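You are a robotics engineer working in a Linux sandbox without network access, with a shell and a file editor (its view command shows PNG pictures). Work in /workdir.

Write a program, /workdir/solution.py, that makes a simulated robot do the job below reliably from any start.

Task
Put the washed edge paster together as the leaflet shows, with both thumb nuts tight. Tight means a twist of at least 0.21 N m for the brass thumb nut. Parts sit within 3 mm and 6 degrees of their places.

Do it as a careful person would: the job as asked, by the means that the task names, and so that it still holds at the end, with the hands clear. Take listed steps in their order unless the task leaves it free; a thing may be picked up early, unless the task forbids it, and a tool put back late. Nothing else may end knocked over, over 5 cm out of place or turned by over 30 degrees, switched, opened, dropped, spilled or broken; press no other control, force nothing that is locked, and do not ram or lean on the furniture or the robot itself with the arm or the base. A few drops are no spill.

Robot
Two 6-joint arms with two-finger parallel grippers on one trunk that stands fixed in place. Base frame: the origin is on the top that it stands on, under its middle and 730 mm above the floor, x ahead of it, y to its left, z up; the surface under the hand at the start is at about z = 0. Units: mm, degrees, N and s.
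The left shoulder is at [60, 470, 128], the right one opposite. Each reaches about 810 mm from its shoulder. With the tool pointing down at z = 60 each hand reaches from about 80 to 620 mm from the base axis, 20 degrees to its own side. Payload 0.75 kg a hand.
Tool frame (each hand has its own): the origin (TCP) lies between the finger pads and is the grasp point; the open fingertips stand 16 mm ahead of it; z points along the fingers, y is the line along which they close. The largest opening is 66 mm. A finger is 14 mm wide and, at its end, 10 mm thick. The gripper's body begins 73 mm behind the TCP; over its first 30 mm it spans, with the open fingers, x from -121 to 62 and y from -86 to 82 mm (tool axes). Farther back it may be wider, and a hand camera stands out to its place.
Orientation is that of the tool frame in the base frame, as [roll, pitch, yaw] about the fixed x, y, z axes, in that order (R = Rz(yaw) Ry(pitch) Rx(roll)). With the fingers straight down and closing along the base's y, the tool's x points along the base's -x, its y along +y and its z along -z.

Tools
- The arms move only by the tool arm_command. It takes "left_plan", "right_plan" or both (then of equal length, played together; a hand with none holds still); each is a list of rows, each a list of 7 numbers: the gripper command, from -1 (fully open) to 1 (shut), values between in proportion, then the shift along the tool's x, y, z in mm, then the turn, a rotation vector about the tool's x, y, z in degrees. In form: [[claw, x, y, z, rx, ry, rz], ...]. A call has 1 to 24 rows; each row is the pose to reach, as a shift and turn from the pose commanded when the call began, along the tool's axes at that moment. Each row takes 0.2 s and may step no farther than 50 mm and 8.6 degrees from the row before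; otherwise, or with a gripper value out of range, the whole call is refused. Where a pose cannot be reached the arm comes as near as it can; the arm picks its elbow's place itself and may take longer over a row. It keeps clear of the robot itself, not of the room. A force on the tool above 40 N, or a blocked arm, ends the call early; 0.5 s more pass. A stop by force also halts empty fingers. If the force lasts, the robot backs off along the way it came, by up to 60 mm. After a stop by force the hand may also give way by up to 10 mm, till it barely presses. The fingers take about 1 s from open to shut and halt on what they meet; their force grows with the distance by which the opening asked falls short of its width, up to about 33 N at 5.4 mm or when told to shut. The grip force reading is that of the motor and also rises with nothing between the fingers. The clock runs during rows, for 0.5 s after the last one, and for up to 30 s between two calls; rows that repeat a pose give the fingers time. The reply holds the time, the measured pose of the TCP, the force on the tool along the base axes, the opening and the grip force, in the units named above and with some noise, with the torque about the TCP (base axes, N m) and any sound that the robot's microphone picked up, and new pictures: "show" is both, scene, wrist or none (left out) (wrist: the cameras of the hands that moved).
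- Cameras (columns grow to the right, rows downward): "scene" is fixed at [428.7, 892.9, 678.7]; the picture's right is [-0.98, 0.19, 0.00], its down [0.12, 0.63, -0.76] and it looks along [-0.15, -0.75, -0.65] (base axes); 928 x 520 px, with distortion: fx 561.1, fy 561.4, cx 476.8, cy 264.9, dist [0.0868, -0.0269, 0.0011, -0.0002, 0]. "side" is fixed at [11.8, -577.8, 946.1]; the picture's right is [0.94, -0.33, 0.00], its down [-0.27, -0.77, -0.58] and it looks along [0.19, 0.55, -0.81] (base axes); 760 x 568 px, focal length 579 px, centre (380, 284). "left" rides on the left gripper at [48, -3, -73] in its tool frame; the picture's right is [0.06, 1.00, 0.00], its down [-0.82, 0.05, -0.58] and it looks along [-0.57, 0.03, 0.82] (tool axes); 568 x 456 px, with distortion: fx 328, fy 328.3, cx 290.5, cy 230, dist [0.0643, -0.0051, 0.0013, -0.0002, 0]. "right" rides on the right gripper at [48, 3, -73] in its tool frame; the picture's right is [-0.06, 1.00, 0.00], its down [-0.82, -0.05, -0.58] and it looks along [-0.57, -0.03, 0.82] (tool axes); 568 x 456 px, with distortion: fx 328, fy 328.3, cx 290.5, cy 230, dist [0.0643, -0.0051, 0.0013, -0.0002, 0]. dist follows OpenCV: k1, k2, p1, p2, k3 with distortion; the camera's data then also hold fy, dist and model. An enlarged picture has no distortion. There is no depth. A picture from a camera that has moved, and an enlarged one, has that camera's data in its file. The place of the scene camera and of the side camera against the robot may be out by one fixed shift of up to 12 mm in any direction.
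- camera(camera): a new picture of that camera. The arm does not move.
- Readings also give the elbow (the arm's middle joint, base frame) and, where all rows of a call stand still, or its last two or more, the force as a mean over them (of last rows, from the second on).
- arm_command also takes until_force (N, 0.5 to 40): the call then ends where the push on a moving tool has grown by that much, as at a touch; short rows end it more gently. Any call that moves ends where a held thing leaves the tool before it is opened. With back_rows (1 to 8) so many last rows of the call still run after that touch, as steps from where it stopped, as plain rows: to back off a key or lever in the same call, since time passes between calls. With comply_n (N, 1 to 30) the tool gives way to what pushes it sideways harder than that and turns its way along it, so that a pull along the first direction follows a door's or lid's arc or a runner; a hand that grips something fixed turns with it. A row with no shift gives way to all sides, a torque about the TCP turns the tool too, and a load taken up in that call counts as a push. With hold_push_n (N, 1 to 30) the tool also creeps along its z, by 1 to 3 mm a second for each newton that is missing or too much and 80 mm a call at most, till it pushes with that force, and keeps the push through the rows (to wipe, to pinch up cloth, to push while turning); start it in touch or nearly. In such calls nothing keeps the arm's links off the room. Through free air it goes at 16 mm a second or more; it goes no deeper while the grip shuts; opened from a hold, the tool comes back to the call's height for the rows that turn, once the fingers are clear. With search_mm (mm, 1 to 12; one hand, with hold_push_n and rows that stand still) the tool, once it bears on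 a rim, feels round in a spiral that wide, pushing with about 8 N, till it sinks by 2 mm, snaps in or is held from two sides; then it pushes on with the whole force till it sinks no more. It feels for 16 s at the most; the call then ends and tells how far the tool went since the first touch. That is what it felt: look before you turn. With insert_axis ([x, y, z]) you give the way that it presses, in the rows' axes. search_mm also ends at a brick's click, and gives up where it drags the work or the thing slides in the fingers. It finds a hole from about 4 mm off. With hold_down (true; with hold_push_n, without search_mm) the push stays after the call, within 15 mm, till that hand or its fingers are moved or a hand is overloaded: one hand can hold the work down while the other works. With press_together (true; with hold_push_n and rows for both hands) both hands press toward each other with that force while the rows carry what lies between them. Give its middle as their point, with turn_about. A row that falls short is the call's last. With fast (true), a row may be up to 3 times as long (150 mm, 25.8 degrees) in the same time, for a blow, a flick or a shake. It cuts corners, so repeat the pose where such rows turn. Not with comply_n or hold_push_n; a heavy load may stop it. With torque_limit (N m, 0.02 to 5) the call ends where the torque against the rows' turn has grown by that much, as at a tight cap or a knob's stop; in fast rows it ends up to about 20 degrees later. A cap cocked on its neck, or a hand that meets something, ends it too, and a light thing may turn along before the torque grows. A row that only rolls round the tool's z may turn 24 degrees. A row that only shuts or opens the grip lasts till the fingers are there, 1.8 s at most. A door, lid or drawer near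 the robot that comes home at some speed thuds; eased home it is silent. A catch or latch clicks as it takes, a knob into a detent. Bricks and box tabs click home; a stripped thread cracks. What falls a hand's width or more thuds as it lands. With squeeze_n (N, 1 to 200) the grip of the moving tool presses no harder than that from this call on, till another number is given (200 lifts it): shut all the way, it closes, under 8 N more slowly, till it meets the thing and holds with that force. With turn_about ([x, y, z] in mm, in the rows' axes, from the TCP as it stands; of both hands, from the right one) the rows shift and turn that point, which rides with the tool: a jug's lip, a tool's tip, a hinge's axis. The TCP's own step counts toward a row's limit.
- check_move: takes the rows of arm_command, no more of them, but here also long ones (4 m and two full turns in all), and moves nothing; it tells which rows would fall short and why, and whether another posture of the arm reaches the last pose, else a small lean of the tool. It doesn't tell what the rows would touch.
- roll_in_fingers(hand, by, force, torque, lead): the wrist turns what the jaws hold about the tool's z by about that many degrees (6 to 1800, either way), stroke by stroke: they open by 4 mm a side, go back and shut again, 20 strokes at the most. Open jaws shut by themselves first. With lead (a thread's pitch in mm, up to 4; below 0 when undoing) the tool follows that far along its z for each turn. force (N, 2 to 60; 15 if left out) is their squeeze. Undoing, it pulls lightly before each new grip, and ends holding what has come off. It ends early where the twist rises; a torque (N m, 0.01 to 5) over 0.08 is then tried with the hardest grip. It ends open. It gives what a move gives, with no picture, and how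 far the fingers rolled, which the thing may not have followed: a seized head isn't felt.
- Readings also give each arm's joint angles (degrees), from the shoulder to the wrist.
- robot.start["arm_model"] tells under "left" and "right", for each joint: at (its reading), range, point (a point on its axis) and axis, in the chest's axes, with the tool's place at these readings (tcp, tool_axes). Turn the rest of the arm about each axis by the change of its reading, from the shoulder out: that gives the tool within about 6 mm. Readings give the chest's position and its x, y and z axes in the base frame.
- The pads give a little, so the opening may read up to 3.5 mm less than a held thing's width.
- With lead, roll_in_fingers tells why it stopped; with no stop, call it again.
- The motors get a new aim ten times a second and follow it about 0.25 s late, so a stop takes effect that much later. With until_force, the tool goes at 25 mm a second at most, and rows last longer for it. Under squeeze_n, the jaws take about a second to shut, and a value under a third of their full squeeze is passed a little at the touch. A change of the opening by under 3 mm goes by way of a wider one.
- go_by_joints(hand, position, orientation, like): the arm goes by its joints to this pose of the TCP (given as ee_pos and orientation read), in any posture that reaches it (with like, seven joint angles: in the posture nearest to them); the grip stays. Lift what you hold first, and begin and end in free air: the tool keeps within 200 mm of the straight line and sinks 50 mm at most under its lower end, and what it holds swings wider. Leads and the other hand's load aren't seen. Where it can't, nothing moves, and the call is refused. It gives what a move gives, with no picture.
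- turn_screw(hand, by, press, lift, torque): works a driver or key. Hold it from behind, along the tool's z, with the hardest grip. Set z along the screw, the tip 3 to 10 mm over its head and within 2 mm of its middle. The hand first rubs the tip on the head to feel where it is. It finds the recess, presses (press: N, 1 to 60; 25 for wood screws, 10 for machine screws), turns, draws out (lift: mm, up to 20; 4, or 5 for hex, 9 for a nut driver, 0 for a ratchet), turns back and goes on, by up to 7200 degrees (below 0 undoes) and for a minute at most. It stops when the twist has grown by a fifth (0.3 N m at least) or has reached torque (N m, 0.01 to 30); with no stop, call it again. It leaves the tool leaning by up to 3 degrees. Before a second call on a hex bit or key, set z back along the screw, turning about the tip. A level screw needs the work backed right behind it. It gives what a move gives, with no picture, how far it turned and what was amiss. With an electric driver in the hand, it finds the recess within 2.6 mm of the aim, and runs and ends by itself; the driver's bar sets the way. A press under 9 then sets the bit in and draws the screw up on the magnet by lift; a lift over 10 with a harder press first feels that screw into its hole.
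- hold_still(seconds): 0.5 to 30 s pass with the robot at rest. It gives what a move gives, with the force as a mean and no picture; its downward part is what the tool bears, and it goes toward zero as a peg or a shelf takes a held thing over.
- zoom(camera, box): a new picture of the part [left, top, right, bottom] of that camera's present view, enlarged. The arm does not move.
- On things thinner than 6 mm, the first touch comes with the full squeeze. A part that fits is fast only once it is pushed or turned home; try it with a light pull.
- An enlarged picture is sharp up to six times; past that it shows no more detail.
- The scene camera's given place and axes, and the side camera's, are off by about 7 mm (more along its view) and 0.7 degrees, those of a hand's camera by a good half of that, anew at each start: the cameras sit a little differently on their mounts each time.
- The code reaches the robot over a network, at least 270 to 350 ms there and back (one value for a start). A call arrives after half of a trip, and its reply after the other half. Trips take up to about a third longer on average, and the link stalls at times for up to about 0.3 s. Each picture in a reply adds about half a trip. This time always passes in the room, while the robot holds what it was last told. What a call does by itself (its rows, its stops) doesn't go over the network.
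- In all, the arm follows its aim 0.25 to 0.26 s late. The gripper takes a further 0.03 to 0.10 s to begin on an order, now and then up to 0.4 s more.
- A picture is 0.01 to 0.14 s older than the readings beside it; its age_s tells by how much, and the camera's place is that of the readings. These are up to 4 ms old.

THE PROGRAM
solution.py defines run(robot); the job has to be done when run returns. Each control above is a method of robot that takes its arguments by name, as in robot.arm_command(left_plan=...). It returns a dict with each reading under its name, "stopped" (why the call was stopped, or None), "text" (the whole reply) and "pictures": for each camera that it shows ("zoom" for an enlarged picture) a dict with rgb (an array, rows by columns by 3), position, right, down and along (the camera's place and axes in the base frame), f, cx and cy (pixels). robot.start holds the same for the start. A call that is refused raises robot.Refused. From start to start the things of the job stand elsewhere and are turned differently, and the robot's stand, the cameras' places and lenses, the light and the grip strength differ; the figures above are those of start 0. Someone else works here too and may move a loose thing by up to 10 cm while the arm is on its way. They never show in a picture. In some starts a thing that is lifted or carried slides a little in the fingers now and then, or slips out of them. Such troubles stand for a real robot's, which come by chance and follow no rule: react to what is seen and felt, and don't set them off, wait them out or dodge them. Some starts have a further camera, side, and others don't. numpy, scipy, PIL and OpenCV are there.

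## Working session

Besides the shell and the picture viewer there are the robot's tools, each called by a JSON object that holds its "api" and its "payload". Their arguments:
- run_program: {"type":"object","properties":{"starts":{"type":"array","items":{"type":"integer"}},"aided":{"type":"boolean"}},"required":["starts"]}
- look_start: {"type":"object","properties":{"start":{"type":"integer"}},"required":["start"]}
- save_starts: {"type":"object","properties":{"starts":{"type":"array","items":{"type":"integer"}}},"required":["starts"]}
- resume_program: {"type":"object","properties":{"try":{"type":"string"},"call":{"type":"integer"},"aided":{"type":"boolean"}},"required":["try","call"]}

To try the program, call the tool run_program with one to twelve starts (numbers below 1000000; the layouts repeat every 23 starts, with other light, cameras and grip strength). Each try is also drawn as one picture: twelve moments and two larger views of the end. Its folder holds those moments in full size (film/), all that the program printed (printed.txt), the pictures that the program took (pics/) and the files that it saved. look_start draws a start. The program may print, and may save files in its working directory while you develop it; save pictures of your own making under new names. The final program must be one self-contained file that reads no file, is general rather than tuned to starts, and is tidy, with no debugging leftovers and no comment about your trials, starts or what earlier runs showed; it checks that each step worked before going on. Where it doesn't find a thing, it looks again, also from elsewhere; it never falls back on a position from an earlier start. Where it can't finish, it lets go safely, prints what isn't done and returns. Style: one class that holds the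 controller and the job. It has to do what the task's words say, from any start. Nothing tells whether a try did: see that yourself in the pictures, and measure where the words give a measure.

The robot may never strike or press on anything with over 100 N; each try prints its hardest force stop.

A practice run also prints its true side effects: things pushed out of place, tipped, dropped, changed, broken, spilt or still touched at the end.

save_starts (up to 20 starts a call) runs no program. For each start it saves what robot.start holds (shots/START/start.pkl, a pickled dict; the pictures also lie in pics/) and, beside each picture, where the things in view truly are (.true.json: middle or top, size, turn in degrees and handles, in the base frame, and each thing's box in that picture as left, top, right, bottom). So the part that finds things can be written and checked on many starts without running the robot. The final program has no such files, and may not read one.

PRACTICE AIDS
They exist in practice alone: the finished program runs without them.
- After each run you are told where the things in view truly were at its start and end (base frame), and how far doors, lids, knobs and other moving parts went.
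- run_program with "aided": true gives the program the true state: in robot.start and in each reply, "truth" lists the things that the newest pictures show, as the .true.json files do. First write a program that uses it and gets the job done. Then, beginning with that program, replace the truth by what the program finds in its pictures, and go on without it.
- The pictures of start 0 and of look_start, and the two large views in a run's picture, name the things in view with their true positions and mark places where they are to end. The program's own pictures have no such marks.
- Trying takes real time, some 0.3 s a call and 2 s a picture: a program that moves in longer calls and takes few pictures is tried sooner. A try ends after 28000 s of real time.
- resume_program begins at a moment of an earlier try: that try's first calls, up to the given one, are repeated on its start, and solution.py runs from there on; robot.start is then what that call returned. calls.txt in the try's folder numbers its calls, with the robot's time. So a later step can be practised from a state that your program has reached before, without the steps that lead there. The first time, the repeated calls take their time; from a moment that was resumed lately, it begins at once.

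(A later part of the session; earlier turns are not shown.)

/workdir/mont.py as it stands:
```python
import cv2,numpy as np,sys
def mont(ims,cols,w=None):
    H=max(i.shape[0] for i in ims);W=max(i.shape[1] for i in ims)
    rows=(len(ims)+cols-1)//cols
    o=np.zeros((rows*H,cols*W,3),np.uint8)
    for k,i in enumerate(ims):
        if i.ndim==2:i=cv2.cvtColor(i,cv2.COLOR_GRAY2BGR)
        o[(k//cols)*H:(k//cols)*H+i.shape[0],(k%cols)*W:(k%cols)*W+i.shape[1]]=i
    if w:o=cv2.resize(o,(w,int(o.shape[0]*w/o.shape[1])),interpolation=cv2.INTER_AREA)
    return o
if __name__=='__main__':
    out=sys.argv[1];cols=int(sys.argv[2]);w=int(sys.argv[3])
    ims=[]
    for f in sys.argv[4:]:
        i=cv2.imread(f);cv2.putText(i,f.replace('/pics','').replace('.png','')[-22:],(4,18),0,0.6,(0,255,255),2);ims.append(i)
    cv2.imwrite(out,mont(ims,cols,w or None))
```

```bash
cd /workdir; cat src/e_plan.py
```

```text
# ---------------------------------------------------------------- planning

WIDE_OPEN = 66
CRUISE_HEIGHT = 140.0


def raised(pose, height):
    return shift(z=height) @ pose


def lowest_point(shape, pose):
    return (shape.corners @ pose[2, :3]).min() + pose[2, 3]


def gap_to(obstacles, shape, pose, far=30.0):
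    return min([gap_between(shape, pose, *obstacle, far) for obstacle in obstacles], default=far)


def own_gap(arm, joints, shape, pose):
    """The gap between a shape that this arm carries and its own upper arm."""
    return gap_between(shape, pose, UPPER_ARM, link_poses(arm.shoulder, joints + arm.zeros)[1])


def ways_to_hold(kind, pose):
    """The grasps that come from above and keep off the table: their indices, their twins' and the tool's poses."""
    tools = pose @ kind.twins[:, None] @ kind.grasps
    tilts = np.degrees(np.arccos(np.clip(-tools[..., 2, 2], -1, 1)))
    twins, grasps = np.nonzero((tilts < 67) & (np.abs(tools[..., 2, 1]) < 0.45))
    tools = tools[twins, grasps]
    floor = np.array([lowest_point(hand_shape(approach_opening(kind, grasp)), tool)
                      for grasp, tool in zip(grasps, tools)])
    costs = (tilts[twins, grasps] / 30) ** 2 + (tools[:, 2, 1] / 0.2) ** 2 + np.exp(-floor / 1.0) + (
        0.5 * kind.costs[grasps])
    keep = floor > 0.3
    return Record(grasps=grasps[keep], twins=twins[keep], tools=tools[keep], costs=costs[keep])


def approach_opening(kind, grasp):
    return int(np.clip(kind.widths[grasp] + 14, 26, WIDE_OPEN))


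def release_opening(kind, grasp):
    return int(max(kind.widths[grasp] + 5, 22))


def reach_costs(arm, tools, stroke):
    """The strain of holding the tool there and of lifting it straight up by stroke."""
    return (strain(arm, joints_for(arm, tools)) + strain(arm, joints_for(arm, shift(z=stroke) @ tools))) / 2


def room_cost(arm, tool, opening, obstacles, least):
    """A cost for coming down on this tool pose near the obstacles; infinite where the gap falls under least."""
    hand, gap = hand_shape(opening), 30.0
    for height in (0, 12, 30, 60, 100):
        joints = lean_into_reach(arm, raised(tool, height))
        if joints is None:
            return np.inf
        pose = tool_at(arm, joints)
        gap = min(gap, gap_to(obstacles, hand, pose, 15.0), own_gap(arm, joints, hand, pose) - 15)
        if gap < least:
            return np.inf
    return 1.5 * np.exp(-(gap - least) / 3)


def make_stop(arm, kind, pose, obstacles, stroke=10.0, seat=False):
    """A place where an arm may take or leave a part, with the cost of each way to hold it there."""
    ways = ways_to_hold(kind, pose)
    return Record(arm=arm, kind=kind, pose=pose, obstacles=obstacles, seat=seat, ways=ways, known={},
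                  bounds=ways.costs + reach_costs(arm, ways.tools, stroke))


def best_way(stop, grasp):
    """The least cost of this grasp at the stop, and the pose of the part (one of its twins) that goes with it."""
    if grasp not in stop.known:
        kind, best = stop.kind, (np.inf, None)
        opening = (release_opening if stop.seat else approach_opening)(kind, grasp)
        rows = np.flatnonzero(stop.ways.grasps == grasp)
        if gap_between(hand_shape(release_opening(kind, grasp)), kind.grasps[grasp], kind.shape, np.eye(4)) > 0.8:
            for row in rows[np.argsort(stop.bounds[rows])]:
                if stop.bounds[row] >= best[0]:
                    break
                cost = stop.bounds[row] + room_cost(stop.arm, stop.ways.tools[row], opening, stop.obstacles,
                                                    0.7 if stop.seat else 2.0)
                if cost < best[0]:
                    best = cost, stop.pose @ kind.twins[stop.ways.twins[row]]
        stop.known[grasp] = best
    return stop.known[grasp]


def least_bounds(stop):
    bounds = np.full(len(stop.kind.grasps), np.inf)
    np.minimum.at(bounds, stop.ways.grasps, stop.bounds)
    return bounds


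def best_move(source, target):
    """The best grasp to take a part from one stop to another with the same arm, or None."""
    bounds, best = least_bounds(source) + least_bounds(target), None
    for grasp in np.argsort(bounds):
        if bounds[grasp] >= (best.cost if best else np.inf):
            break
        take_cost, take = best_way(source, grasp)
        leave_cost, leave = best_way(target, grasp) if take is not None else (np.inf, None)
        if take_cost + leave_cost < (best.cost if best else np.inf):
            best = Record(arm=source.arm, grasp=grasp, take=take, leave=leave, cost=take_cost + leave_cost,
                          seat=target.seat)
    return best


def grasp_costs(stop):
    return np.array([best_way(stop, grasp)[0] if np.isfinite(bound) else np.inf
                     for grasp, bound in enumerate(least_bounds(stop))])


def free_spots(kind, obstacles):
    """Places on the table between the arms where the part may be put down."""
    spots = np.array([(x, y, 0.0) for x in range(70, 520, 30) for y in range(-330, 331, 30)])
    room = np.full(len(spots), 60.0)
    for shape, pose in obstacles:
        for height in (3, 20):
            room = np.minimum(room, -depth_inside(shape, carry(inv(pose), spots + height * Z)))
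    return spots[room > min(np.sort(kind.shape.high - kind.shape.low)[1] / 2 + 15, 50)]


def relay_moves(sources, targets, obstacles):
    """The first move of the best way by a stop on the table, for a change of hand or of the side that is up."""
    kind = sources[0].kind
    first, last = ([grasp_costs(stop) for stop in stops] for stops in (sources, targets))
    spots, options = free_spots(kind, obstacles), []
    places = np.array([shift(*spot) @ turn(Z, yaw) for spot in spots for yaw in range(0, 360, 20)])
    for rest in kind.rests:
        rest = shift(*-carry(rest, kind.centre) * (1, 1, 0)) @ rest
        ways = ways_to_hold(kind, rest)
        totals = np.full((2, len(places)), np.inf)
        for total, stops, costs in zip(totals, (sources, targets), (first, last)):
            for stop, cost in zip(stops, costs):
                there = cost[ways.grasps] + ways.costs
                rows = [row for row in np.argsort(there)[:40] if np.isfinite(there[row])]
                if rows:
                    reach = reach_costs(stop.arm, places[:, None] @ ways.tools[rows], 10.0)
                    np.minimum(total, (there[rows] + reach).min(axis=1), out=total)
        bounds = totals.sum(axis=0)
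        options += [(bounds[i], places[i] @ rest) for i in np.argsort(bounds)[:600] if np.isfinite(bounds[i])]
    best, tried = None, 0
    for bound, pose in sorted(options, key=lambda option: option[0]):
        if best and (bound >= best.cost or tried > 12):
            break
        gap = gap_to(obstacles, kind.shape, pose)
        if gap < 14:
            continue
        tried += 1
        stops = [make_stop(source.arm, kind, pose, obstacles) for source in sources]
        there = cheapest(best_move(source, stop) for source, stop in zip(sources, stops))
        onward = there and cheapest(best_move(stop, target) for stop, target in zip(stops, targets))
        if onward:
            there.cost += onward.cost + 2 * np.exp(-(gap - 14) / 6)
            best = cheapest([best, there])
    return best


def cheapest(moves):
    return min((move for move in moves if move), key=lambda move: move.cost, default=None)


def between(start, end, step=6.0):
    count = int(np.abs(end - start).max() / step) + 1
    return [start + (end - start) * (k + 1) / count for k in range(count)]


def paced(arm, path, pace):
    """The path cut into rows of at most pace mm and 7.5 degrees, starting and ending gently."""
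    tools = [tool_pose(arm.drawn_shoulder, joints) for joints in path]
    steps = np.array([to_step(inv(a) @ b) for a, b in zip(tools, tools[1:])])
    lengths = np.maximum(np.linalg.norm(steps[:, :3], axis=1) / pace, np.linalg.norm(steps[:, 3:], axis=1) / 7.5)
    lengths[0] = max(lengths[0], 0.5)
    along = np.r_[0, np.cumsum(lengths + 1e-6)]
    speeds = np.ones(int(along[-1]) + (3 if along[-1] > 3 else 1))
    if along[-1] > 3:
        speeds[[0, 1, -2, -1]] = 0.3, 0.7, 0.7, 0.3
    marks = np.r_[0, np.cumsum(speeds)] * along[-1] / speeds.sum()
    return np.transpose([np.interp(marks, along, column) for column in path.T])


def carried_shapes(arm, joints):
    tool = tool_at(arm, joints)
    shapes = [(hand_shape(round(arm.opening)), tool)]
    return shapes + [(arm.load.kind.shape, tool @ arm.load.in_hand)] if arm.load else shapes


def underside(arm, joints):
    return min(lowest_point(*carried) for carried in carried_shapes(arm, joints))


def climb(arm, joints, height):
    """A path straight up from these joints until the hand and its load are all above this height."""
    path, tool = [joints], tool_at(arm, joints)
    for rise in np.arange(10.0, 400.0, 10.0):
        if underside(arm, path[-1]) >= height:
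            break
        higher = lean_into_reach(arm, raised(tool, rise))
        if higher is None:
            break
        path.append(higher)
    return path


def path_gap(arm, path, obstacles):
    return min(min(gap_to(obstacles, *carried), own_gap(arm, joints, *carried), underside(arm, joints) - 90)
               for joints in path for carried in carried_shapes(arm, joints))


def find_route(arm, goal, obstacles):
    """A path of joint angles to the goal: up, across above everything on the table, and down."""
    routes = []
    for height, tuck in ((0, 0), (CRUISE_HEIGHT, 0), (180, 0), (180, 0.4), (230, 0.8)):
        up, down = climb(arm, arm.reading, height), climb(arm, goal, height)[::-1]
        corners = [up[-1]] + [end + tuck * (TUCKED - end) * (0, 1, 1, 1, 1, 0) for end in (up[-1], down[0])] + [down[0]]
        across = [joints for start, end in zip(corners, corners[1:]) if np.any(start != end)
                  for joints in between(start, end)]
        gap = path_gap(arm, [up[-1]] + across, obstacles)
        routes.append((gap, up[1:] + across + down[1:]))
        if gap >= (16 if height else 28):
            return routes[-1][1]
    gap, route = max(routes, key=lambda option: option[0])
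    if gap < 4:
        raise RuntimeError(f"the {arm.hand} hand finds no free way")
    return route


TUCKED = np.array([0.0, -20.0, 100.0, 0.0, 90.0, 0.0])


def looking_joints(arm, target, distances, slants, obstacles, floor=165.0):
    """All postures on a grid that put the target in the free, upper middle of the hand's picture."""
    tools = []
    for distance, slant, bearing, roll in itertools.product(distances, slants, range(0, 360, 30), range(0, 360, 30)):
        if slant or not bearing:
            camera = turn(Z, bearing) @ turn(Y, slant) @ shift(z=distance) @ DOWN @ turn(Z, roll) @ turn(X, -14)
            tools.append(shift(*target) @ camera @ inv(arm.mount))
    tools = np.array(tools)
    joints = joints_for(arm, tools)
    hand = hand_shape(WIDE_OPEN)
    return [row for row, tool in zip(joints, tools)
            if strain(arm, row) < 0.9 and tool[2, 2] < -0.5 and lowest_point(hand, tool) > floor
            and gap_to(obstacles, hand, tool) > 25 and own_gap(arm, row, hand, tool) > 25]
```

```bash
cd /workdir; cat src/g_job.py
```

```text
# ---------------------------------------------------------------- the robot and its job

class EdgePasterJob:
    def __init__(self, robot):
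        self.robot = robot
        self.arms = [make_arm(hand, robot.start) for hand in ("left", "right")]
        self.frame = None
        self.things = []

    # ------------------------------------------------------------ moving

    def note(self, reply):
        for arm in self.arms:
            arm.reading = read_joints(reply, arm.hand, arm.drawn_shoulder)
            arm.opening = max(reply[arm.hand + "_opening"], 0.0)
        return reply

    def resume(self, arm, reply):
        """After a call that moved the arm by itself, take its aim to be where it stands."""
        sag = gravity_sag(arm.reading)
        measured = "commanded pose is now the measured one" in reply["text"]
        arm.intent, arm.aim = arm.reading, arm.reading - (0 if measured else sag)
        arm.leaning, arm.adrift = np.sign(sag) * measured, True

    def anchor(self, arm):
        """Rows tell only changes of the aim. In free air, tell the arm the aim itself."""
        aim = arm.reading - gravity_sag(arm.reading)
        tool = tool_pose(arm.drawn_shoulder, aim)
        angles = Rotation.from_matrix(tool[:3, :3]).as_euler("xyz", degrees=True)
        try:
            self.note(self.robot.go_by_joints(hand=arm.hand, position=tool[:3, 3].tolist(), orientation=angles.tolist()))
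        except self.robot.Refused as refusal:
            print(refusal)
            return
        arm.aim, arm.leaning, arm.adrift = aim, np.zeros(6), False

    def send(self, arm, aims, pace):
        aims = paced(arm, np.array(aims), pace)
        for first in range(0, len(aims) - 1, 22):
            back = inv(tool_pose(arm.drawn_shoulder, aims[first]))
            rows = [[arm.claw] + to_step(back @ tool_pose(arm.drawn_shoulder, aim)).tolist()
                    for aim in aims[first + 1:first + 23]]
            reply = self.note(self.robot.arm_command(**{arm.hand + "_plan": rows}, show="none"))
            if reply["stopped"]:
                self.resume(arm, reply)
                raise RuntimeError(f"the {arm.hand} hand was stopped: {reply['stopped']}")
        arm.aim = aims[-1]

    def follow(self, arm, path, pace=30.0, touching=False):
        """Lead the joints along a path, at most pace mm a row, aiming past it by their sag and friction.

        In free air the path starts from the readings. In touch it starts from what was last intended, so that
        the arm keeps pressing."""
        if not touching:
            arm.intent = arm.reading
        aims = [arm.aim]
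        for joints in path:
            leaning = np.where(np.abs(joints - arm.intent) > 0.03, np.sign(joints - arm.intent), arm.leaning)
            slack = (leaning - arm.leaning) * friction_lag(joints)
            if np.any(slack) and len(aims) == 1:
                aims.append(aims[-1] + 0.8 * slack)
                slack *= 0.2
            aims.append(aims[-1] + joints - arm.intent + slack + gravity_sag(arm.intent) - gravity_sag(joints))
            arm.intent, arm.leaning = joints, leaning
        self.send(arm, aims, pace)

    def relax(self, arm):
        """Stop pressing, so that the hand does not spring away when it lets go."""
        self.send(arm, [arm.aim, arm.reading - gravity_sag(arm.reading)], 8.0)
        arm.intent, arm.leaning = arm.reading, np.zeros(6)

    def glide(self, arm, tool, pace=12.0, touching=False):
        """Move the tool in a straight line."""
        start = tool_at(arm, arm.intent if touching else arm.reading)
        step = to_step(inv(start) @ tool)
        count = int(max(np.linalg.norm(step[:3]) / 8, np.linalg.norm(step[3:]) / 6)) + 1
        path = [lean_into_reach(arm, start @ from_step(step * (k + 1) / count)) for k in range(count)]
        if any(joints is None for joints in path):
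            raise RuntimeError(f"the {arm.hand} hand cannot reach there")
        self.follow(arm, path, pace, touching)

    def ease(self, arm, tool, point=FINGERTIP * Z):
        """Make a last small correction."""
        goal = fine_step(arm, tool, point)
        if goal is None:
            raise RuntimeError(f"the {arm.hand} hand cannot reach there")
        self.follow(arm, [goal], 6.0)

    def travel(self, arm, goal):
        if goal is None:
            raise RuntimeError(f"the {arm.hand} hand cannot reach there")
        if arm.adrift and underside(arm, arm.reading) > 130:
            self.anchor(arm)
        self.follow(arm, find_route(arm, goal, self.obstacles(arm.load)))

    def set_jaws(self, arm, opening):
        arm.claw = float(np.clip(1 - 2 * opening / WIDE_OPEN, -1, 1))
        self.note(self.robot.arm_command(**{arm.hand + "_plan": [[arm.claw] + [0] * 6]}, show="none"))

    def park(self, arm):
        if np.abs(arm.reading - TUCKED).max() > 5:
            self.travel(arm, TUCKED)

    def take_turn(self, arm):
        for other in self.arms:
            if other is not arm:
                self.park(other)

    def obstacles(self, *but):
        things = [(thing.kind.shape, thing.pose) for thing in self.things if not any(thing is other for other in but)]
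        return things + [(MAST, np.eye(4))] + [(PEDESTAL, arm.shoulder) for arm in self.arms]

    # ------------------------------------------------------------ looking

    def look(self, arm):
        view = make_view(self.robot.camera(camera=arm.hand)["pictures"][arm.hand])
        joints = solve_joints(arm.drawn_shoulder, view.pose @ inv(arm.drawn_mount))
        tool = tool_at(arm, joints)
        if arm.load:
            arm.load.pose = tool @ arm.load.in_hand
        return Record(view=view, joints=joints, tool=tool, camera=tool @ arm.mount,
                      fingers=(finger_shape(round(arm.opening)), tool, 1.0))

    def fit(self, shot, thing, spread, guess=None, search=True):
        screens = [shot.fingers] + [(other.kind.shape, other.pose, 0.7) for other in self.things if other is not thing]
        return fit_shape([(shot.view, shot.camera, screens)], thing.kind.shape,
                         thing.pose if guess is None else guess, spread, search)

    def refit(self, shot, thing, narrow, wide, guess=None):
        """Fit a thing that has most likely stayed within the narrow spread, but may have slipped within the wide."""
        stayed = self.fit(shot, thing, narrow, guess)
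        slipped = self.fit(shot, thing, wide, guess)
        return slipped if slipped.support > stayed.support + 0.12 else stayed

    def find_fingers(self, arm):
        """Learn from the fingertips in the picture how the camera truly sits on the hand."""
        self.set_jaws(arm, WIDE_OPEN)
        view = self.look(arm).view
        fit = fit_shape([(view, arm.drawn_mount, [])], OPEN_TIPS, np.eye(4), spread_of(3.5, 0.3, arm.drawn_mount))
        print(f"{arm.hand} fingers: {fit.support:.2f}")
        if fit.support > 0.5:
            arm.mount = inv(fit.pose) @ arm.drawn_mount

    def calibrate(self, arm):
        """Look at the frame from many sides and learn how the arm truly stands against its readings."""
        self.take_turn(arm)
        frame = self.frame.pose
        postures = np.array(looking_joints(arm, frame[:3, 3] + 30 * Z, (290, 340), (0, 15, 32), self.obstacles()))
        chosen = [postures[np.argmin(strain(arm, postures))]]
        while len(chosen) < 6:
            apart = np.min([np.linalg.norm((postures - other) * (1, 1, 1, 1, 1, 0.3), axis=1) for other in chosen], 0)
            chosen.append(postures[np.argmax(apart)])
        sightings, covariance = [], np.eye(len(arm.errors))
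        while chosen:
            self.travel(arm, chosen.pop(int(np.argmin([np.abs(goal - arm.reading).max() for goal in chosen]))))
            shot = self.look(arm)
            effects = error_effects(arm, shot.joints, frame)
            fit = self.fit(shot, self.frame, root_of(effects @ covariance @ effects.T + np.diag([2] * 3 + [0.2] * 3)))
            print(f"{arm.hand} calibration: {fit.support:.2f}", to_step(inv(frame) @ fit.pose).round(1))
            if fit.support > 0.5:
                sightings.append((shot.joints, inv(shot.camera) @ fit.pose, fit.covariance))
                covariance = fit_errors(arm, sightings, frame)
        return len(sightings) >= 4

    def refit_frame(self, shot):
        """Update the frame's pose, and that of the parts in it, from a close picture."""
        flat = shift(*self.frame.pose[:2, 3]) @ turn(Z, yaw_of(self.frame.pose))
        fit = self.refit(shot, self.frame, spread_of(0.5, (0.1, 0.1, 0.2)), spread_of((5, 5, 0.7), (0.2, 0.2, 2.5)), flat)
        print(f"  frame: {fit.support:.2f} of {fit.count}", to_step(inv(flat) @ fit.pose).round(1))
        if fit.support < 0.45:
            return False
        change = fit.pose @ inv(self.frame.pose)
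        for thing in self.things:
            if thing is self.frame or thing.seat:
                thing.pose = change @ thing.pose
        return True

    def refit_loose(self, shot, thing):
        """Update the pose of a part that lies about where it is thought to."""
        level = inv(thing.pose) @ shift(*carry(thing.pose, thing.kind.centre))
        rolls = thing.kind.round_about is X
        fit = self.fit(shot, thing, spread_of((4, 4, 0.5), (1, 1, 4) if rolls else (0.4, 0.4, 6), level))
        print(f"  {thing.kind.name}: {fit.support:.2f} of {fit.count}", to_step(inv(thing.pose) @ fit.pose).round(1))
        if fit.support < 0.45:
            return False
        thing.pose = fit.pose
        return True

    def refit_load(self, shot, arm):
        """Update how the part sits between the fingers."""
        thing = arm.load
        pads = inv(thing.in_hand) @ shift(PAD_MIDDLE, 0, FINGERTIP - 4)
        fit = self.refit(shot, thing, spread_of((1.0, 0.4, 0.5), (0.5, 2.0, 0.5), pads),
                         spread_of((5, 0.5, 4), (1, 10, 1), pads))
        print(f"  held {thing.kind.name}: {fit.support:.2f} of {fit.count}",
              to_step(inv(shot.tool) @ fit.pose @ inv(thing.in_hand)).round(1), arm.opening)
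        if fit.support < 0.4:
            return False
        thing.pose, thing.in_hand = fit.pose, inv(shot.tool) @ fit.pose
        return True

    # ------------------------------------------------------------ handling parts

    def plan_move(self, thing, seat, entry):
        """The next move that brings the part toward its seat: straight there, or to a stop on the table."""
        kind, obstacles = thing.kind, self.obstacles(thing)
        sources = [make_stop(arm, kind, thing.pose, obstacles) for arm in self.arms]
        targets = [make_stop(arm, kind, self.frame.pose @ shift(*seat), obstacles, entry - seat[2] + 6, True)
                   for arm in self.arms]
        move = cheapest(best_move(source, target) for source, target in zip(sources, targets))
        if move is None or move.cost > 5:
            relay = relay_moves(sources, targets, obstacles)
            if relay and (move is None or relay.cost + 3 < move.cost):
                return relay
        return move

    def pick(self, thing, move):
        arm, kind = move.arm, thing.kind
        grasp, width = kind.grasps[move.grasp], kind.widths[move.grasp]
        self.take_turn(arm)
        thing.pose = move.take
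        top = carry(thing.pose, kind.shape.corners)[:, 2].max()
        rise = top + 25 - lowest_point(hand_shape(WIDE_OPEN), thing.pose @ grasp)
        if arm.opening < WIDE_OPEN - 2:
            self.set_jaws(arm, WIDE_OPEN)
        self.travel(arm, lean_into_reach(arm, raised(thing.pose @ grasp, rise)))
        if not self.refit_loose(self.look(arm), thing):
            raise RuntimeError(f"the {kind.name} is not where it was")
        tool = thing.pose @ grasp
        self.set_jaws(arm, approach_opening(kind, move.grasp))
        for height in (rise - 12, 6, 2):
            self.glide(arm, raised(tool, height))
        self.ease(arm, raised(tool, 0.4))
        print("  at the part", to_step(inv(tool) @ tool_at(arm, arm.reading)).round(1))
        self.set_jaws(arm, 0)
        print(f"  closed to {arm.opening:.1f} on {width}")
        if not -4.5 < arm.opening - width < 2:
            raise RuntimeError(f"the fingers missed the {kind.name}")
        miss = to_step(inv(tool_at(arm, arm.reading)) @ tool) * (1, 0, 1, 0, 1, 0)
        thing.in_hand, thing.grasp, arm.load = from_step(miss) @ inv(grasp), move.grasp, thing
        self.glide(arm, raised(tool, 22), 8.0)
        if not self.refit_load(self.look(arm), arm):
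            raise RuntimeError(f"the {kind.name} is not in the fingers")

    def load_miss(self, arm, pose):
        """The step, in base axes, from the pose that the load should have to the one that it has."""
        held = tool_at(arm, arm.reading) @ arm.load.in_hand
        return np.r_[held[:3, 3] - pose[:3, 3], to_step(held @ inv(pose))[3:]]

    def bring_load(self, arm, pose, pace=6.0, touching=False):
        self.glide(arm, pose @ inv(arm.load.in_hand), pace, touching)
        miss = self.load_miss(arm, pose)
        print(f"    z {pose[2, 3]:.1f} miss", miss.round(1))
        return miss

    def let_go(self, arm):
        thing = arm.load
        thing.pose = tool_at(arm, arm.reading) @ thing.in_hand
        self.relax(arm)
        self.set_jaws(arm, release_opening(thing.kind, thing.grasp))
        arm.load = None
        top = carry(thing.pose, thing.kind.shape.corners)[:, 2].max()
        tool = tool_at(arm, arm.reading)
        self.glide(arm, raised(tool, top + 8 - underside(arm, arm.reading)), 6.0)

    def put_down(self, arm, pose):
        self.travel(arm, lean_into_reach(arm, raised(pose, 30) @ inv(arm.load.in_hand)))
        self.refit_load(self.look(arm), arm)
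        for height in (8, 3, -1.5):
            self.bring_load(arm, raised(pose, height))
        self.let_go(arm)

    def line_up(self, arm, place):
        """Bring the load to 2 mm over the place, looking on the way. place gives the pose for a height."""
        self.bring_load(arm, place(12))
        shot = self.look(arm)
        self.refit_load(shot, arm)
        self.refit_frame(shot)
        self.bring_load(arm, place(6))
        for height in (3.5, 2.5, 2.0):
            self.ease(arm, place(height) @ inv(arm.load.in_hand), arm.load.in_hand[:3, 3])
            miss = self.load_miss(arm, place(height))
            print(f"    ease {height} miss", miss.round(1))
            if np.linalg.norm(miss[:2]) < 0.6:
                break

    def sink(self, arm, pose):
        """Press the load down to a pose, circling with it where it sticks. Tells whether it got there."""
        for press, radius in ((3, 0), (7, 0), (9, 2.5), (10, 4.5)):
            if radius:
                self.circle_load(arm, raised(pose, -press), radius)
            else:
                self.bring_load(arm, raised(pose, -press), 4.0, True)
            if self.load_miss(arm, pose)[2] < 0:
                return True
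        return False

    def circle_load(self, arm, pose, radius):
        phases = np.linspace(0, 1, 25)[1:]
        offsets = radius * np.abs(np.sin(np.pi * phases)) ** 0.5 * np.exp(4j * np.pi * phases)
        path = [lean_into_reach(arm, shift(offset.real, offset.imag) @ pose @ turn(Z, 0.5 * offset.real)
                                @ inv(arm.load.in_hand)) for offset in offsets]
        self.follow(arm, [joints for joints in path if joints is not None], 4.0, True)
        print("    circled", radius, self.load_miss(arm, pose).round(1))

    def insert(self, arm, seat, entry, twin):
        thing = arm.load

        def above(height):
            return self.frame.pose @ shift(seat[0], seat[1], height) @ twin

        self.travel(arm, lean_into_reach(arm, above(entry + 24) @ inv(thing.in_hand)))
        for attempt in range(4):
            self.line_up(arm, lambda height: above(entry + height))
            if self.sink(arm, above(entry - 4)) and self.sink(arm, above(seat[2] + 1.5)):
                self.let_go(arm)
                thing.pose, thing.seat = above(seat[2]), seat
                return
            self.relax(arm)
            self.bring_load(arm, above(entry + 22))
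        raise RuntimeError(f"the {thing.kind.name} does not go in")

    def check_seated(self, arm, thing):
        self.follow(arm, climb(arm, arm.reading, CRUISE_HEIGHT)[1:] or [arm.reading])
        self.set_jaws(arm, WIDE_OPEN)
        shot = self.look(arm)
        self.refit_frame(shot)
        fit = self.fit(shot, thing, spread_of(2.0, 2.0))
        print(f"  seated {thing.kind.name}: {fit.support:.2f} of {fit.count}", to_step(inv(thing.pose) @ fit.pose).round(1))

    def mount_part(self, kind, seat, entry):
        place = self.frame.pose @ shift(*seat)
        thing = min((thing for thing in self.things if thing.kind is kind and not thing.seat),
                    key=lambda thing: np.linalg.norm(thing.pose[:2, 3] - place[:2, 3]))
        while not thing.seat:
            move = self.plan_move(thing, seat, entry)
            print(f"{kind.name}: {move.arm.hand} hand, cost {move.cost:.1f}, to the {'frame' if move.seat else 'table'}")
            twin = inv(self.frame.pose @ shift(*seat)) @ move.leave
            self.pick(thing, move)
            if move.seat:
                self.insert(move.arm, seat, entry, twin)
                self.check_seated(move.arm, thing)
            else:
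                self.put_down(move.arm, move.leave)
```

```bash
cd /workdir; cat harness.py dev.py t13.py solution.py; cat lay.txt | head -80
```

```text
exec(open('/workdir/t13.py').read().split("if __name__")[0])
import traceback
KINDS={k.name:k for k in NAMES.values()}
class Wrap:
    def __init__(s,robot,n=0): s.r=robot;s.start=robot.start;s.Refused=robot.Refused;s.n=n;s.last=None;s.log=open('replies.txt','w');s.truth={}
    def __getattr__(s,name):
        def call(**k):
            r=getattr(s.r,name)(**k);s.n+=1;s.last=r
            h='left' if ('left_plan' in k or k.get('hand')=='left') else 'right'
            if 't' in r: s.log.write(f"{s.n} {name} t={r['t']} {h} pos={r[h+'_ee_pos']} F={r[h+'_wrist_force']} op={r[h+'_opening']} gf={r[h+'_grasp_force']} stop={r['stopped']} "+' '.join(l for l in r['text'].split('\n') if not l.startswith(('t:','left_','right_','chest','left joints','right joints')))+'\n');s.log.flush()
            return r
        return call
_fit=fit_shape;_count=[0]
def fit_shape(views,shape,guess,spread,*a,**k):
    f=_fit(views,shape,guess,spread,*a,**k)
    if not QUIET[0]:
        v,cam,scr=views[0];b=inv(cam);_count[0]+=1
        im=overlay(v,[(shape,b@f.pose,[(s,b@p,m) for s,p,m in scr])],1.5,False)
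        cv2.imwrite(f'fit{_count[0]:03d}.jpg',im);print(f'[{_count[0]}]',end='')
        if KEEP[0]: pickle.dump((dict(rgb=v.rgb,focal=v.focal,centre=v.centre,dist=v.dist,size=v.size,white=v.white),cam,[(name_of(s),p,m) for s,p,m in scr],name_of(shape),guess,spread,f.pose),open(f'fit{_count[0]:03d}.pkl','wb'))
    return f
QUIET=[False];KEEP=[True]
def name_of(shape):
    for k in KINDS.values():
        if k.shape is shape:return k.name
    return 'tips' if shape is OPEN_TIPS else round(2*shape.solids[1].corners[0,1])
def save_state(job,tag):
    th=[{**vars(t),'kind':t.kind.name} for t in job.things]
    arms=[{**vars(a),'load':None if a.load is None else [t is a.load for t in job.things].index(True)} for a in job.arms]
    pickle.dump((th,arms,job.robot.n),open(f'state{job.robot.n}.pkl','wb'));print(f'== call {job.robot.n} {tag}',flush=True)
def load_state(robot,f):
    th,arms,n=pickle.load(open(f,'rb'));job=EdgePasterJob.__new__(EdgePasterJob);job.robot=Wrap(robot,n)
    job.things=[Record(**{**t,'kind':KINDS[t['kind']]}) for t in th];job.frame=[t for t in job.things if t.kind is FRAME][0]
    job.arms=[Record(**{'adrift':True,**a,'load':None if a['load'] is None else job.things[a['load']]}) for a in arms];return job
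def layout_of(robot):
    p=np.array(robot.start['left_ee_pos']+robot.start['right_ee_pos']);tr=[t for t in robot.start['truth'] if 'frame' in t['name']][0]
    return min(range(23),key=lambda s:np.linalg.norm([t for t in truth_things(s) if t.kind is FRAME][0].pose[:2,3]-tr['centre'][:2]))
def shape_named(n): return KINDS[n].shape if n in KINDS else OPEN_TIPS if n=='tips' else finger_shape(n)
def load_fit(f):
    d,cam,scr,name,guess,spread,pose=pickle.load(open(f,'rb'))
    v=make_view(dict(rgb=d['rgb'],right=X,down=Y,along=Z,position=np.zeros(3),f=d['focal'][0],fy=d['focal'][1],cx=d['centre'][0]+.5,cy=d['centre'][1]+.5,dist=d['dist']),d['white'])
    return Record(view=v,cam=cam,screens=[(shape_named(n),p,m) for n,p,m in scr],shape=shape_named(name),name=name,guess=guess,spread=spread,pose=pose)
def show(d,pose,scale=2,crop=True):
    b=inv(d.cam);return overlay(d.view,[(d.shape,b@pose,[(s,b@p,m) for s,p,m in d.screens])],scale,crop)
def refit(d,**k): return _fit([(d.view,d.cam,d.screens)],d.shape,d.guess,d.spread,**k)
def side_by_side(ims,f='v/a.jpg',h=None):
    h=h or max(i.shape[0] for i in ims);cv2.imwrite(f,np.hstack([cv2.resize(i,None,fx=h/i.shape[0],fy=h/i.shape[0])[:h] for i in ims]),[1,90])
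_follow=EdgePasterJob.follow;JLOG=[]
def _logged(self,arm,path,*a,**k):
    before=(arm.reading.copy(),arm.aim.copy(),arm.leaning.copy());_follow(self,arm,path,*a,**k)
    JLOG.append((arm.hand,*before,arm.intent.copy(),arm.reading.copy(),arm.aim.copy(),arm.leaning.copy(),None if not arm.load else arm.load.kind.name));pickle.dump(JLOG,open('jlog.pkl','wb'))
EdgePasterJob.follow=_logged
def said(r): return ' '.join(l for l in r['text'].split('\n') if not l.startswith(('t:','left_','right_','chest','left joints','right joints')))
def truth_in_frame(job,r,name):
    return [(carry(inv(job.frame.pose),np.array(t['centre'],float)).round(1).tolist(),{k:v for k,v in t.items() if k not in('name','centre','box','size')}) for t in r.get('truth',[]) if name in t['name']]
import pickle,json,glob,sys,os,time
for _f in sorted(glob.glob('/workdir/src/*.py')):
    exec(compile(open(_f).read(),_f,'exec'))
sys.path.insert(0,"/workdir")
from mont import mont
np.set_printoptions(precision=2,suppress=True,linewidth=160)
def load_pic(f):
    if f.endswith('.pkl'): return pickle.load(open(f,'rb'))
    p=json.load(open(f[:-4]+'.json')); p['rgb']=cv2.imread(f)[:,:,::-1].copy(); return p
def overlay(view,items,scale=2,crop=True,img=None):
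    im=cv2.resize(np.ascontiguousarray(view.rgb[:,:,::-1]),None,fx=scale,fy=scale,interpolation=cv2.INTER_CUBIC) if img is None else img
    allp=[]
    for shape,pose,screens in items:
        e=visible_edges(view,shape,pose,screens,5000)
        for p,o in zip(e.pixel,e.outer):
            q=((p+0.5)*scale-0.5).round().astype(int)
            im[max(q[1],0):q[1]+1+(scale>1.5),max(q[0],0):q[0]+1+(scale>1.5)]=(0,255,255) if o else (255,0,255)
        allp.append(e.pixel)
    if crop and sum(map(len,allp)):
        p=np.vstack(allp)*scale; lo=np.maximum(p.min(0)-20,0).astype(int);hi=(p.max(0)+20).astype(int)
        im=im[lo[1]:hi[1],lo[0]:hi[0]]
    return im
def cam_spread(pose_in_cam,mm=(4,4,4),deg=(2,2,2),pivot=(0,0,0)):
    # spread of the shape (own axes) due to camera uncertainty
    out=[]
    for k,s in enumerate(list(mm)+list(deg)):
        d=np.zeros(6);d[k]=0.01
        out.append(to_step(inv(pose_in_cam)@shift(*pivot)@from_step(d)@inv(shift(*pivot))@pose_in_cam)*100*s)
    return np.array(out).T
SH={'left':np.array([60,470,128.]),'right':np.array([60,-470,128.])}
def links(hand,q):
    T=shift(*SH[hand]);out=[]
    for pre,ax,a in zip([(0,0,0),(0,0,0),(59.55,0,300),(0,0,300),(0,0,0),(0,0,0)],[Z,Y,Y,Z,Y,Z],q):
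        T=T@shift(*pre)@turn(ax,a);out.append(T)
    return out
def FK(hand,q): return links(hand,q)[-1]@shift(0,0,199.7)
def IK(hand,T):
    w=T[:3,3]-199.7*T[:3,2]-SH[hand];r=np.hypot(w[0],w[1]);d=np.linalg.norm(w);L1=np.hypot(59.55,300);L2=300;o=np.arctan2(59.55,300)
    if d>L1+L2: return None
    e=np.arccos((d*d-L1*L1-L2*L2)/(2*L1*L2));a=np.arctan2(r,w[2])-np.arctan2(L2*np.sin(e),L1+L2*np.cos(e))
    q1,q2,q3=np.degrees([np.arctan2(w[1],w[0]),a-o,e+o])
    R=(turn(Z,q1)@turn(Y,q2+q3))[:3,:3].T@T[:3,:3]
    return np.array([q1,q2,q3,*np.degrees([np.arctan2(R[1,2],R[0,2]),np.arccos(R[2,2]),np.arctan2(R[2,1],-R[2,0])])])
def read_pose(r,hand):
    T=np.eye(4);T[:3,:3]=Rotation.from_euler('xyz',r[hand+'_orientation'],degrees=True).as_matrix();T[:3,3]=r[hand+'_ee_pos'];return T
def go(robot,hand,T):
    return robot.go_by_joints(hand=hand,position=[float(x) for x in T[:3,3]],orientation=[float(x) for x in Rotation.from_matrix(T[:3,:3]).as_euler('xyz',degrees=True)])
def rows_to(A,B,g,n=1,hold=0):
    s=to_step(inv(A)@B);n=max(n,int(np.ceil(max(np.linalg.norm(s[:3])/48,np.linalg.norm(s[3:])/8.4))))
    return [[g]+[float(x) for x in s*(k+1)/n] for k in range(n)]+[[g]+[float(x) for x in s]]*hold
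def slim(r): return {k:v for k,v in r.items() if k!='pictures'}
def jmove(robot,hand,q0,q1,g,**kw):
    n=2
    while True:
        P=[FK(hand,q0+(q1-q0)*k/n) for k in range(n+1)]
        st=np.array([to_step(inv(a)@b) for a,b in zip(P,P[1:])])
        if np.linalg.norm(st[:,:3],axis=1).max()<45 and np.linalg.norm(st[:,3:],axis=1).max()<8: break
        n+=1
    for i in range(0,n,16):
        r=robot.arm_command(**{hand+'_plan':[[g]+[float(x) for x in to_step(inv(P[i])@p)] for p in P[i+1:i+17]]},**kw)
    return r
exec(open('/workdir/dev.py').read())
NAMES={'trough':TROUGH,'brass bearing':BRASS_BEARING,'blue bearing':BLUE_BEARING,'steel':STEEL_ROLLER,'rubber':RUBBER_ROLLER,'keeper':KEEPER,'thumb':NUT,'feed':FEED_TABLE,'wiper':WIPER,'frame':FRAME,'cradle':CRADLE,'leaflet':LEAFLET}
def thing_of(t):
    for n,k in NAMES.items():
        if n in t['name']:
            R=turn(Z,t['yaw'])
            if k is STEEL_ROLLER and t['centre'][2]<30:R=R@turn(Y,-3.2)
            if k is WIPER and t['centre'][2]<30:R=R@WIPER.rests[1]
            P=shift(*t['centre'])@R@shift(*-k.shape.middle)
            if k in(FRAME,CRADLE,LEAFLET):P[2,3]=0
            return Record(kind=k,pose=P,seat=None)
def truth_things(s):
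    out=[]
    for f in glob.glob(f'/workdir/shots/{s}/pics/*.true.json'):
        for t in json.load(open(f))['things']:
            th=thing_of(t)
            if th and not any(o.kind is th.kind and np.linalg.norm(o.pose[:3,3]-th.pose[:3,3])<5 for o in out):out.append(th)
    return out
if __name__=='__main__':
  for s in map(int,sys.argv[1:]):
    st=pickle.load(open(f'shots/{s}/start.pkl','rb'));job=EdgePasterJob(Record(start=st));job.things=truth_things(s)
    F=[t for t in job.things if t.kind is FRAME][0].pose;line=[];t0=time.time()
    for kind,seats,entry in STEPS:
        for seat in seats:
            P=F@shift(*seat);c=[t for t in job.things if t.kind is kind and t.seat is None]
            if not c: line.append(kind.name[:6]+' none');continue
            th=min(c,key=lambda t:np.linalg.norm(t.pose[:2,3]-P[:2,3]));ob=job.obstacles(th)
            src=[make_stop(a,kind,th.pose,ob) for a in job.arms];tg=[make_stop(a,kind,P,ob,entry-seat[2]+6,True) for a in job.arms]
            m=cheapest(best_move(a,b) for a,b in zip(src,tg));tag=''
            if not m or m.cost>8:
                r=relay_moves(src,tg,ob)
                if r and(not m or r.cost+4<m.cost):m=r;tag='R'
            tilt=lambda P:int(np.degrees(np.arccos(min(1,-(P@kind.grasps[m.grasp])[2,2]))))
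            line.append(kind.name[:5]+(f' {tag}{m.arm.hand[0]}{m.cost:.0f}/{tilt(m.take)}' if m else ' FAIL'))
            th.pose=P;th.seat=seat
    print(s,f'{time.time()-t0:.0f}s',', '.join(line),flush=True)
exec(open('/workdir/harness.py').read())
def run(robot):
    job=load_state(robot,'/workdir/runs/021_start1/state344.pkl');arm=job.arms[1]
    out=[]
    job.set_jaws(arm,40);c=arm.claw
    r=job.robot.arm_command(right_plan=[[c,0,0,0,0,0,-23*k] for k in range(1,11)],show='wrist');print([(t['yaw']) for t in r['truth'] if 'thumb' in t['name']])
    job.set_jaws(arm,0)
    for k in range(40):
        r=job.note(job.robot.arm_command(right_plan=[[1,0,0,0,0,0,3]]*4,show='wrist' if k%4==3 else 'none'))
        y=[(t['yaw']) for t in r.get('truth',[]) if ('thumb' in t['name'] or 'frame' in t['name']) and t['centre'][2]>55] if k%4==3 else ''
        out.append(f"{arm.reading[5]:.1f}:{r['right_wrist_torque'][2]:.2f}/{arm.opening}{y}")
        if 'sound' in r['text'] or 'crack' in r['text']: print(k,said(r))
    print(*out);print(said(r))
--- 0 ['scene', 'right', 'left', 'side'] [316.2, 157.0, 269.2] [278.5, -73.5, 268.2] [0.1, -0.2, 128.0] [60.0, 470.0, 0.0] [428.7 892.9 678.7] [  11.8 -577.8  946.1]
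   blue bearing [149, 157, 17] [26, 32, 34] 165.0 0 
   blue bearing [450, 336, 17] [26, 32, 34] 89.0 0 
   brass bearing [66, 139, 12] [26, 32, 24] -67.0 0 
   brass bearing [85, 196, 12] [26, 32, 24] 81.0 0 
   brass thumb nut [316, -430, 9] [28, 28, 17] 77.0 0 
   brass thumb nut [390, -123, 9] [28, 28, 17] -177.0 0 
   edge paster frame [329, 101, 59] [210, 160, 119] 171.0 0 
   grey rubber roller [423, -123, 15] [188, 30, 30] 89.0 9 
   keeper plate [196, -53, 6] [22, 72, 12] 14.0 0 
   keeper plate [455, -298, 6] [22, 72, 12] 29.0 0 
   leaflet [574, 50, 133] [420, 193, 265] -90.0 0 
   red paste wiper [399, 522, 38] [80, 35, 75] -144.0 0 
   roller cradle [304, -255, 18] [150, 124, 36] -99.0 0 
   steel paste roller [268, -259, 34] [208, 52, 52] -99.0 7 
   white paste trough [240, 433, 13] [92, 55, 26] 95.0 0 
   yellow feed table [374, 274, 39] [106, 54, 78] -71.0 0 
--- 1 ['scene', 'right', 'left', 'side'] [307.3, 174.3, 268.9] [279.6, -72.4, 268.5] [-0.1, -0.0, 128.1] [60.0, 470.0, 0.0] [-277.9 1127.4 1314.4] [ -24.9   71.5 1068.9]
   blue bearing [167, 364, 17] [26, 32, 34] -93.0 0 
   blue bearing [404, 167, 17] [26, 32, 34] 2.0 0 
   brass bearing [377, 366, 12] [26, 32, 24] 37.0 0 
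   brass bearing [477, 65, 12] [26, 32, 24] -82.0 0 
   brass thumb nut [218, -108, 9] [28, 28, 17] -156.0 0 
   brass thumb nut [305, -253, 9] [28, 28, 17] -25.0 0 
   edge paster frame [258, 18, 59] [210, 160, 119] -174.0 0 
   grey rubber roller [188, -175, 15] [188, 30, 30] 178.0 0 
   keeper plate [200, -279, 6] [22, 72, 12] -2.0 0 
   keeper plate [425, -7, 6] [22, 72, 12] 124.0 0 
   leaflet [624, 6, 133] [420, 193, 265] -90.0 0 
   red paste wiper [196, 202, 38] [80, 35, 75] -109.0 0 
   roller cradle [428, -236, 18] [150, 124, 36] -84.0 0 
   steel paste roller [394, -250, 34] [208, 52, 52] -84.0 7 
   white paste trough [294, 238, 13] [92, 55, 26] 25.0 0 
   yellow feed table [426, 255, 39] [106, 54, 78] 19.0 0 
--- 2 ['scene', 'right', 'left', 'side'] [319.8, 149.9, 268.7] [259.2, -125.6, 293.4] [0.1, 0.0, 127.8] [60.0, 470.0, 0.0] [ 291.3 -868.1  692. ] [  30.1   21.4 1179. ]
   blue bearing [113, 30, 17] [26, 32, 34] -51.0 0 
   blue bearing [408, 361, 17] [26, 32, 34] -89.0 0 
   brass bearing [216, 210, 12] [26, 32, 24] 4.0 0 
   brass bearing [229, 332, 12] [26, 32, 24] -159.0 0 
   brass thumb nut [274, -221, 9] [28, 28, 17] -38.0 0 
   brass thumb nut [376, -390, 9] [28, 28, 17] 141.0 0 
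   edge paster frame [359, 34, 59] [210, 160, 119] 97.0 0 
   grey rubber roller [501, -339, 15] [188, 30, 30] 85.0 0 
   keeper plate [100, -246, 6] [22, 72, 12] -83.0 0 
   keeper plate [284, -131, 6] [22, 72, 12] -120.0 0 
   leaflet [614, -8, 133] [420, 193, 265] -88.0 0 
   red paste wiper [195, 9, 38] [80, 35, 75] -50.0 0 
   roller cradle [395, -270, 18] [150, 124, 36] -90.0 0 
   steel paste roller [266, -375, 21] [208, 52, 52] -91.0 3 
   white paste trough [389, 228, 13] [92, 55, 26] 122.0 0 
   yellow feed table [513, 431, 39] [106, 54, 78] 4.0 0 
--- 3 ['scene', 'right', 'left', 'side'] [300.2, 470.2, 325.5] [240.7, -342.4, 372.0] [-0.0, 0.1, 127.9] [60.0, 470.0, 0.0] [-266.9  515.8  947.6] [-148.6 -418.  1508.2]
   blue bearing [78, 45, 17] [26, 32, 34] -41.0 0 
   blue bearing [229, 9, 17] [26, 32, 34] -44.0 0 
   brass bearing [242, 84, 12] [26, 32, 24] -27.0 0 
   brass bearing [288, 200, 12] [26, 32, 24] -165.0 0 
   brass thumb nut [204, -341, 9] [28, 28, 17] -1.0 0 
   brass thumb nut [208, -539, 9] [28, 28, 17] -155.0 0 
   edge paster frame [352, -127, 59] [210, 160, 119] -91.0 0 
   grey rubber roller [483, -434, 15] [188, 30, 30] -93.0 0 
   keeper plate [160, -260, 6] [22, 72, 12] 82.0 0 
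   keeper plate [194, -436, 6] [22, 72, 12] -2.0 0 
   letter a block [323, 486, 14] [24, 30, 27] -90.0 0 
   letter e block [255, 486, 14] [24, 30, 27] -96.0 0 
   red paste wiper [445, 308, 38] [80, 35, 75] 25.0 0 
   steel paste roller [296, -487, 21] [208, 52, 52] 100.0 78 
   white paste trough [153, -108, 13] [92, 55, 26] -71.0 0 
   yellow feed table [232, 335, 39] [106, 54, 78] -111.0 0 
--- 4 ['scene', 'right', 'left', 'side'] [396.4, 470.9, 263.5] [335.1, -250.0, 269.7] [-0.1, 0.2, 128.1] [60.0, 470.0, 0.0] [-233.5  531.1  962.4] [-319.7  190.3 1468.9]
   blue bearing [18, 142, 17] [26, 32, 34] -99.0 0 
   blue bearing [401, 169, 17] [26, 32, 34] 99.0 0 
   brass bearing [135, 358, 12] [26, 32, 24] 158.0 0 
   brass bearing [221, 255, 12] [26, 32, 24] 154.0 0 
   brass thumb nut [151, -283, 9] [28, 28, 17] -72.0 0 
   brass thumb nut [240, -508, 9] [28, 28, 17] 97.0 0 
   edge paster frame [229, -85, 59] [210, 160, 119] -10.0 0 
   grey rubber roller [390, -138, 15] [188, 30, 30] -94.0 0 
   keeper plate [76, -293, 6] [22, 72, 12] 12.0 0 
   keeper plate [179, -369, 6] [22, 72, 12] -115.0 0 
   letter a block [273, 536, 14] [24, 30, 27] -90.0 0 
```

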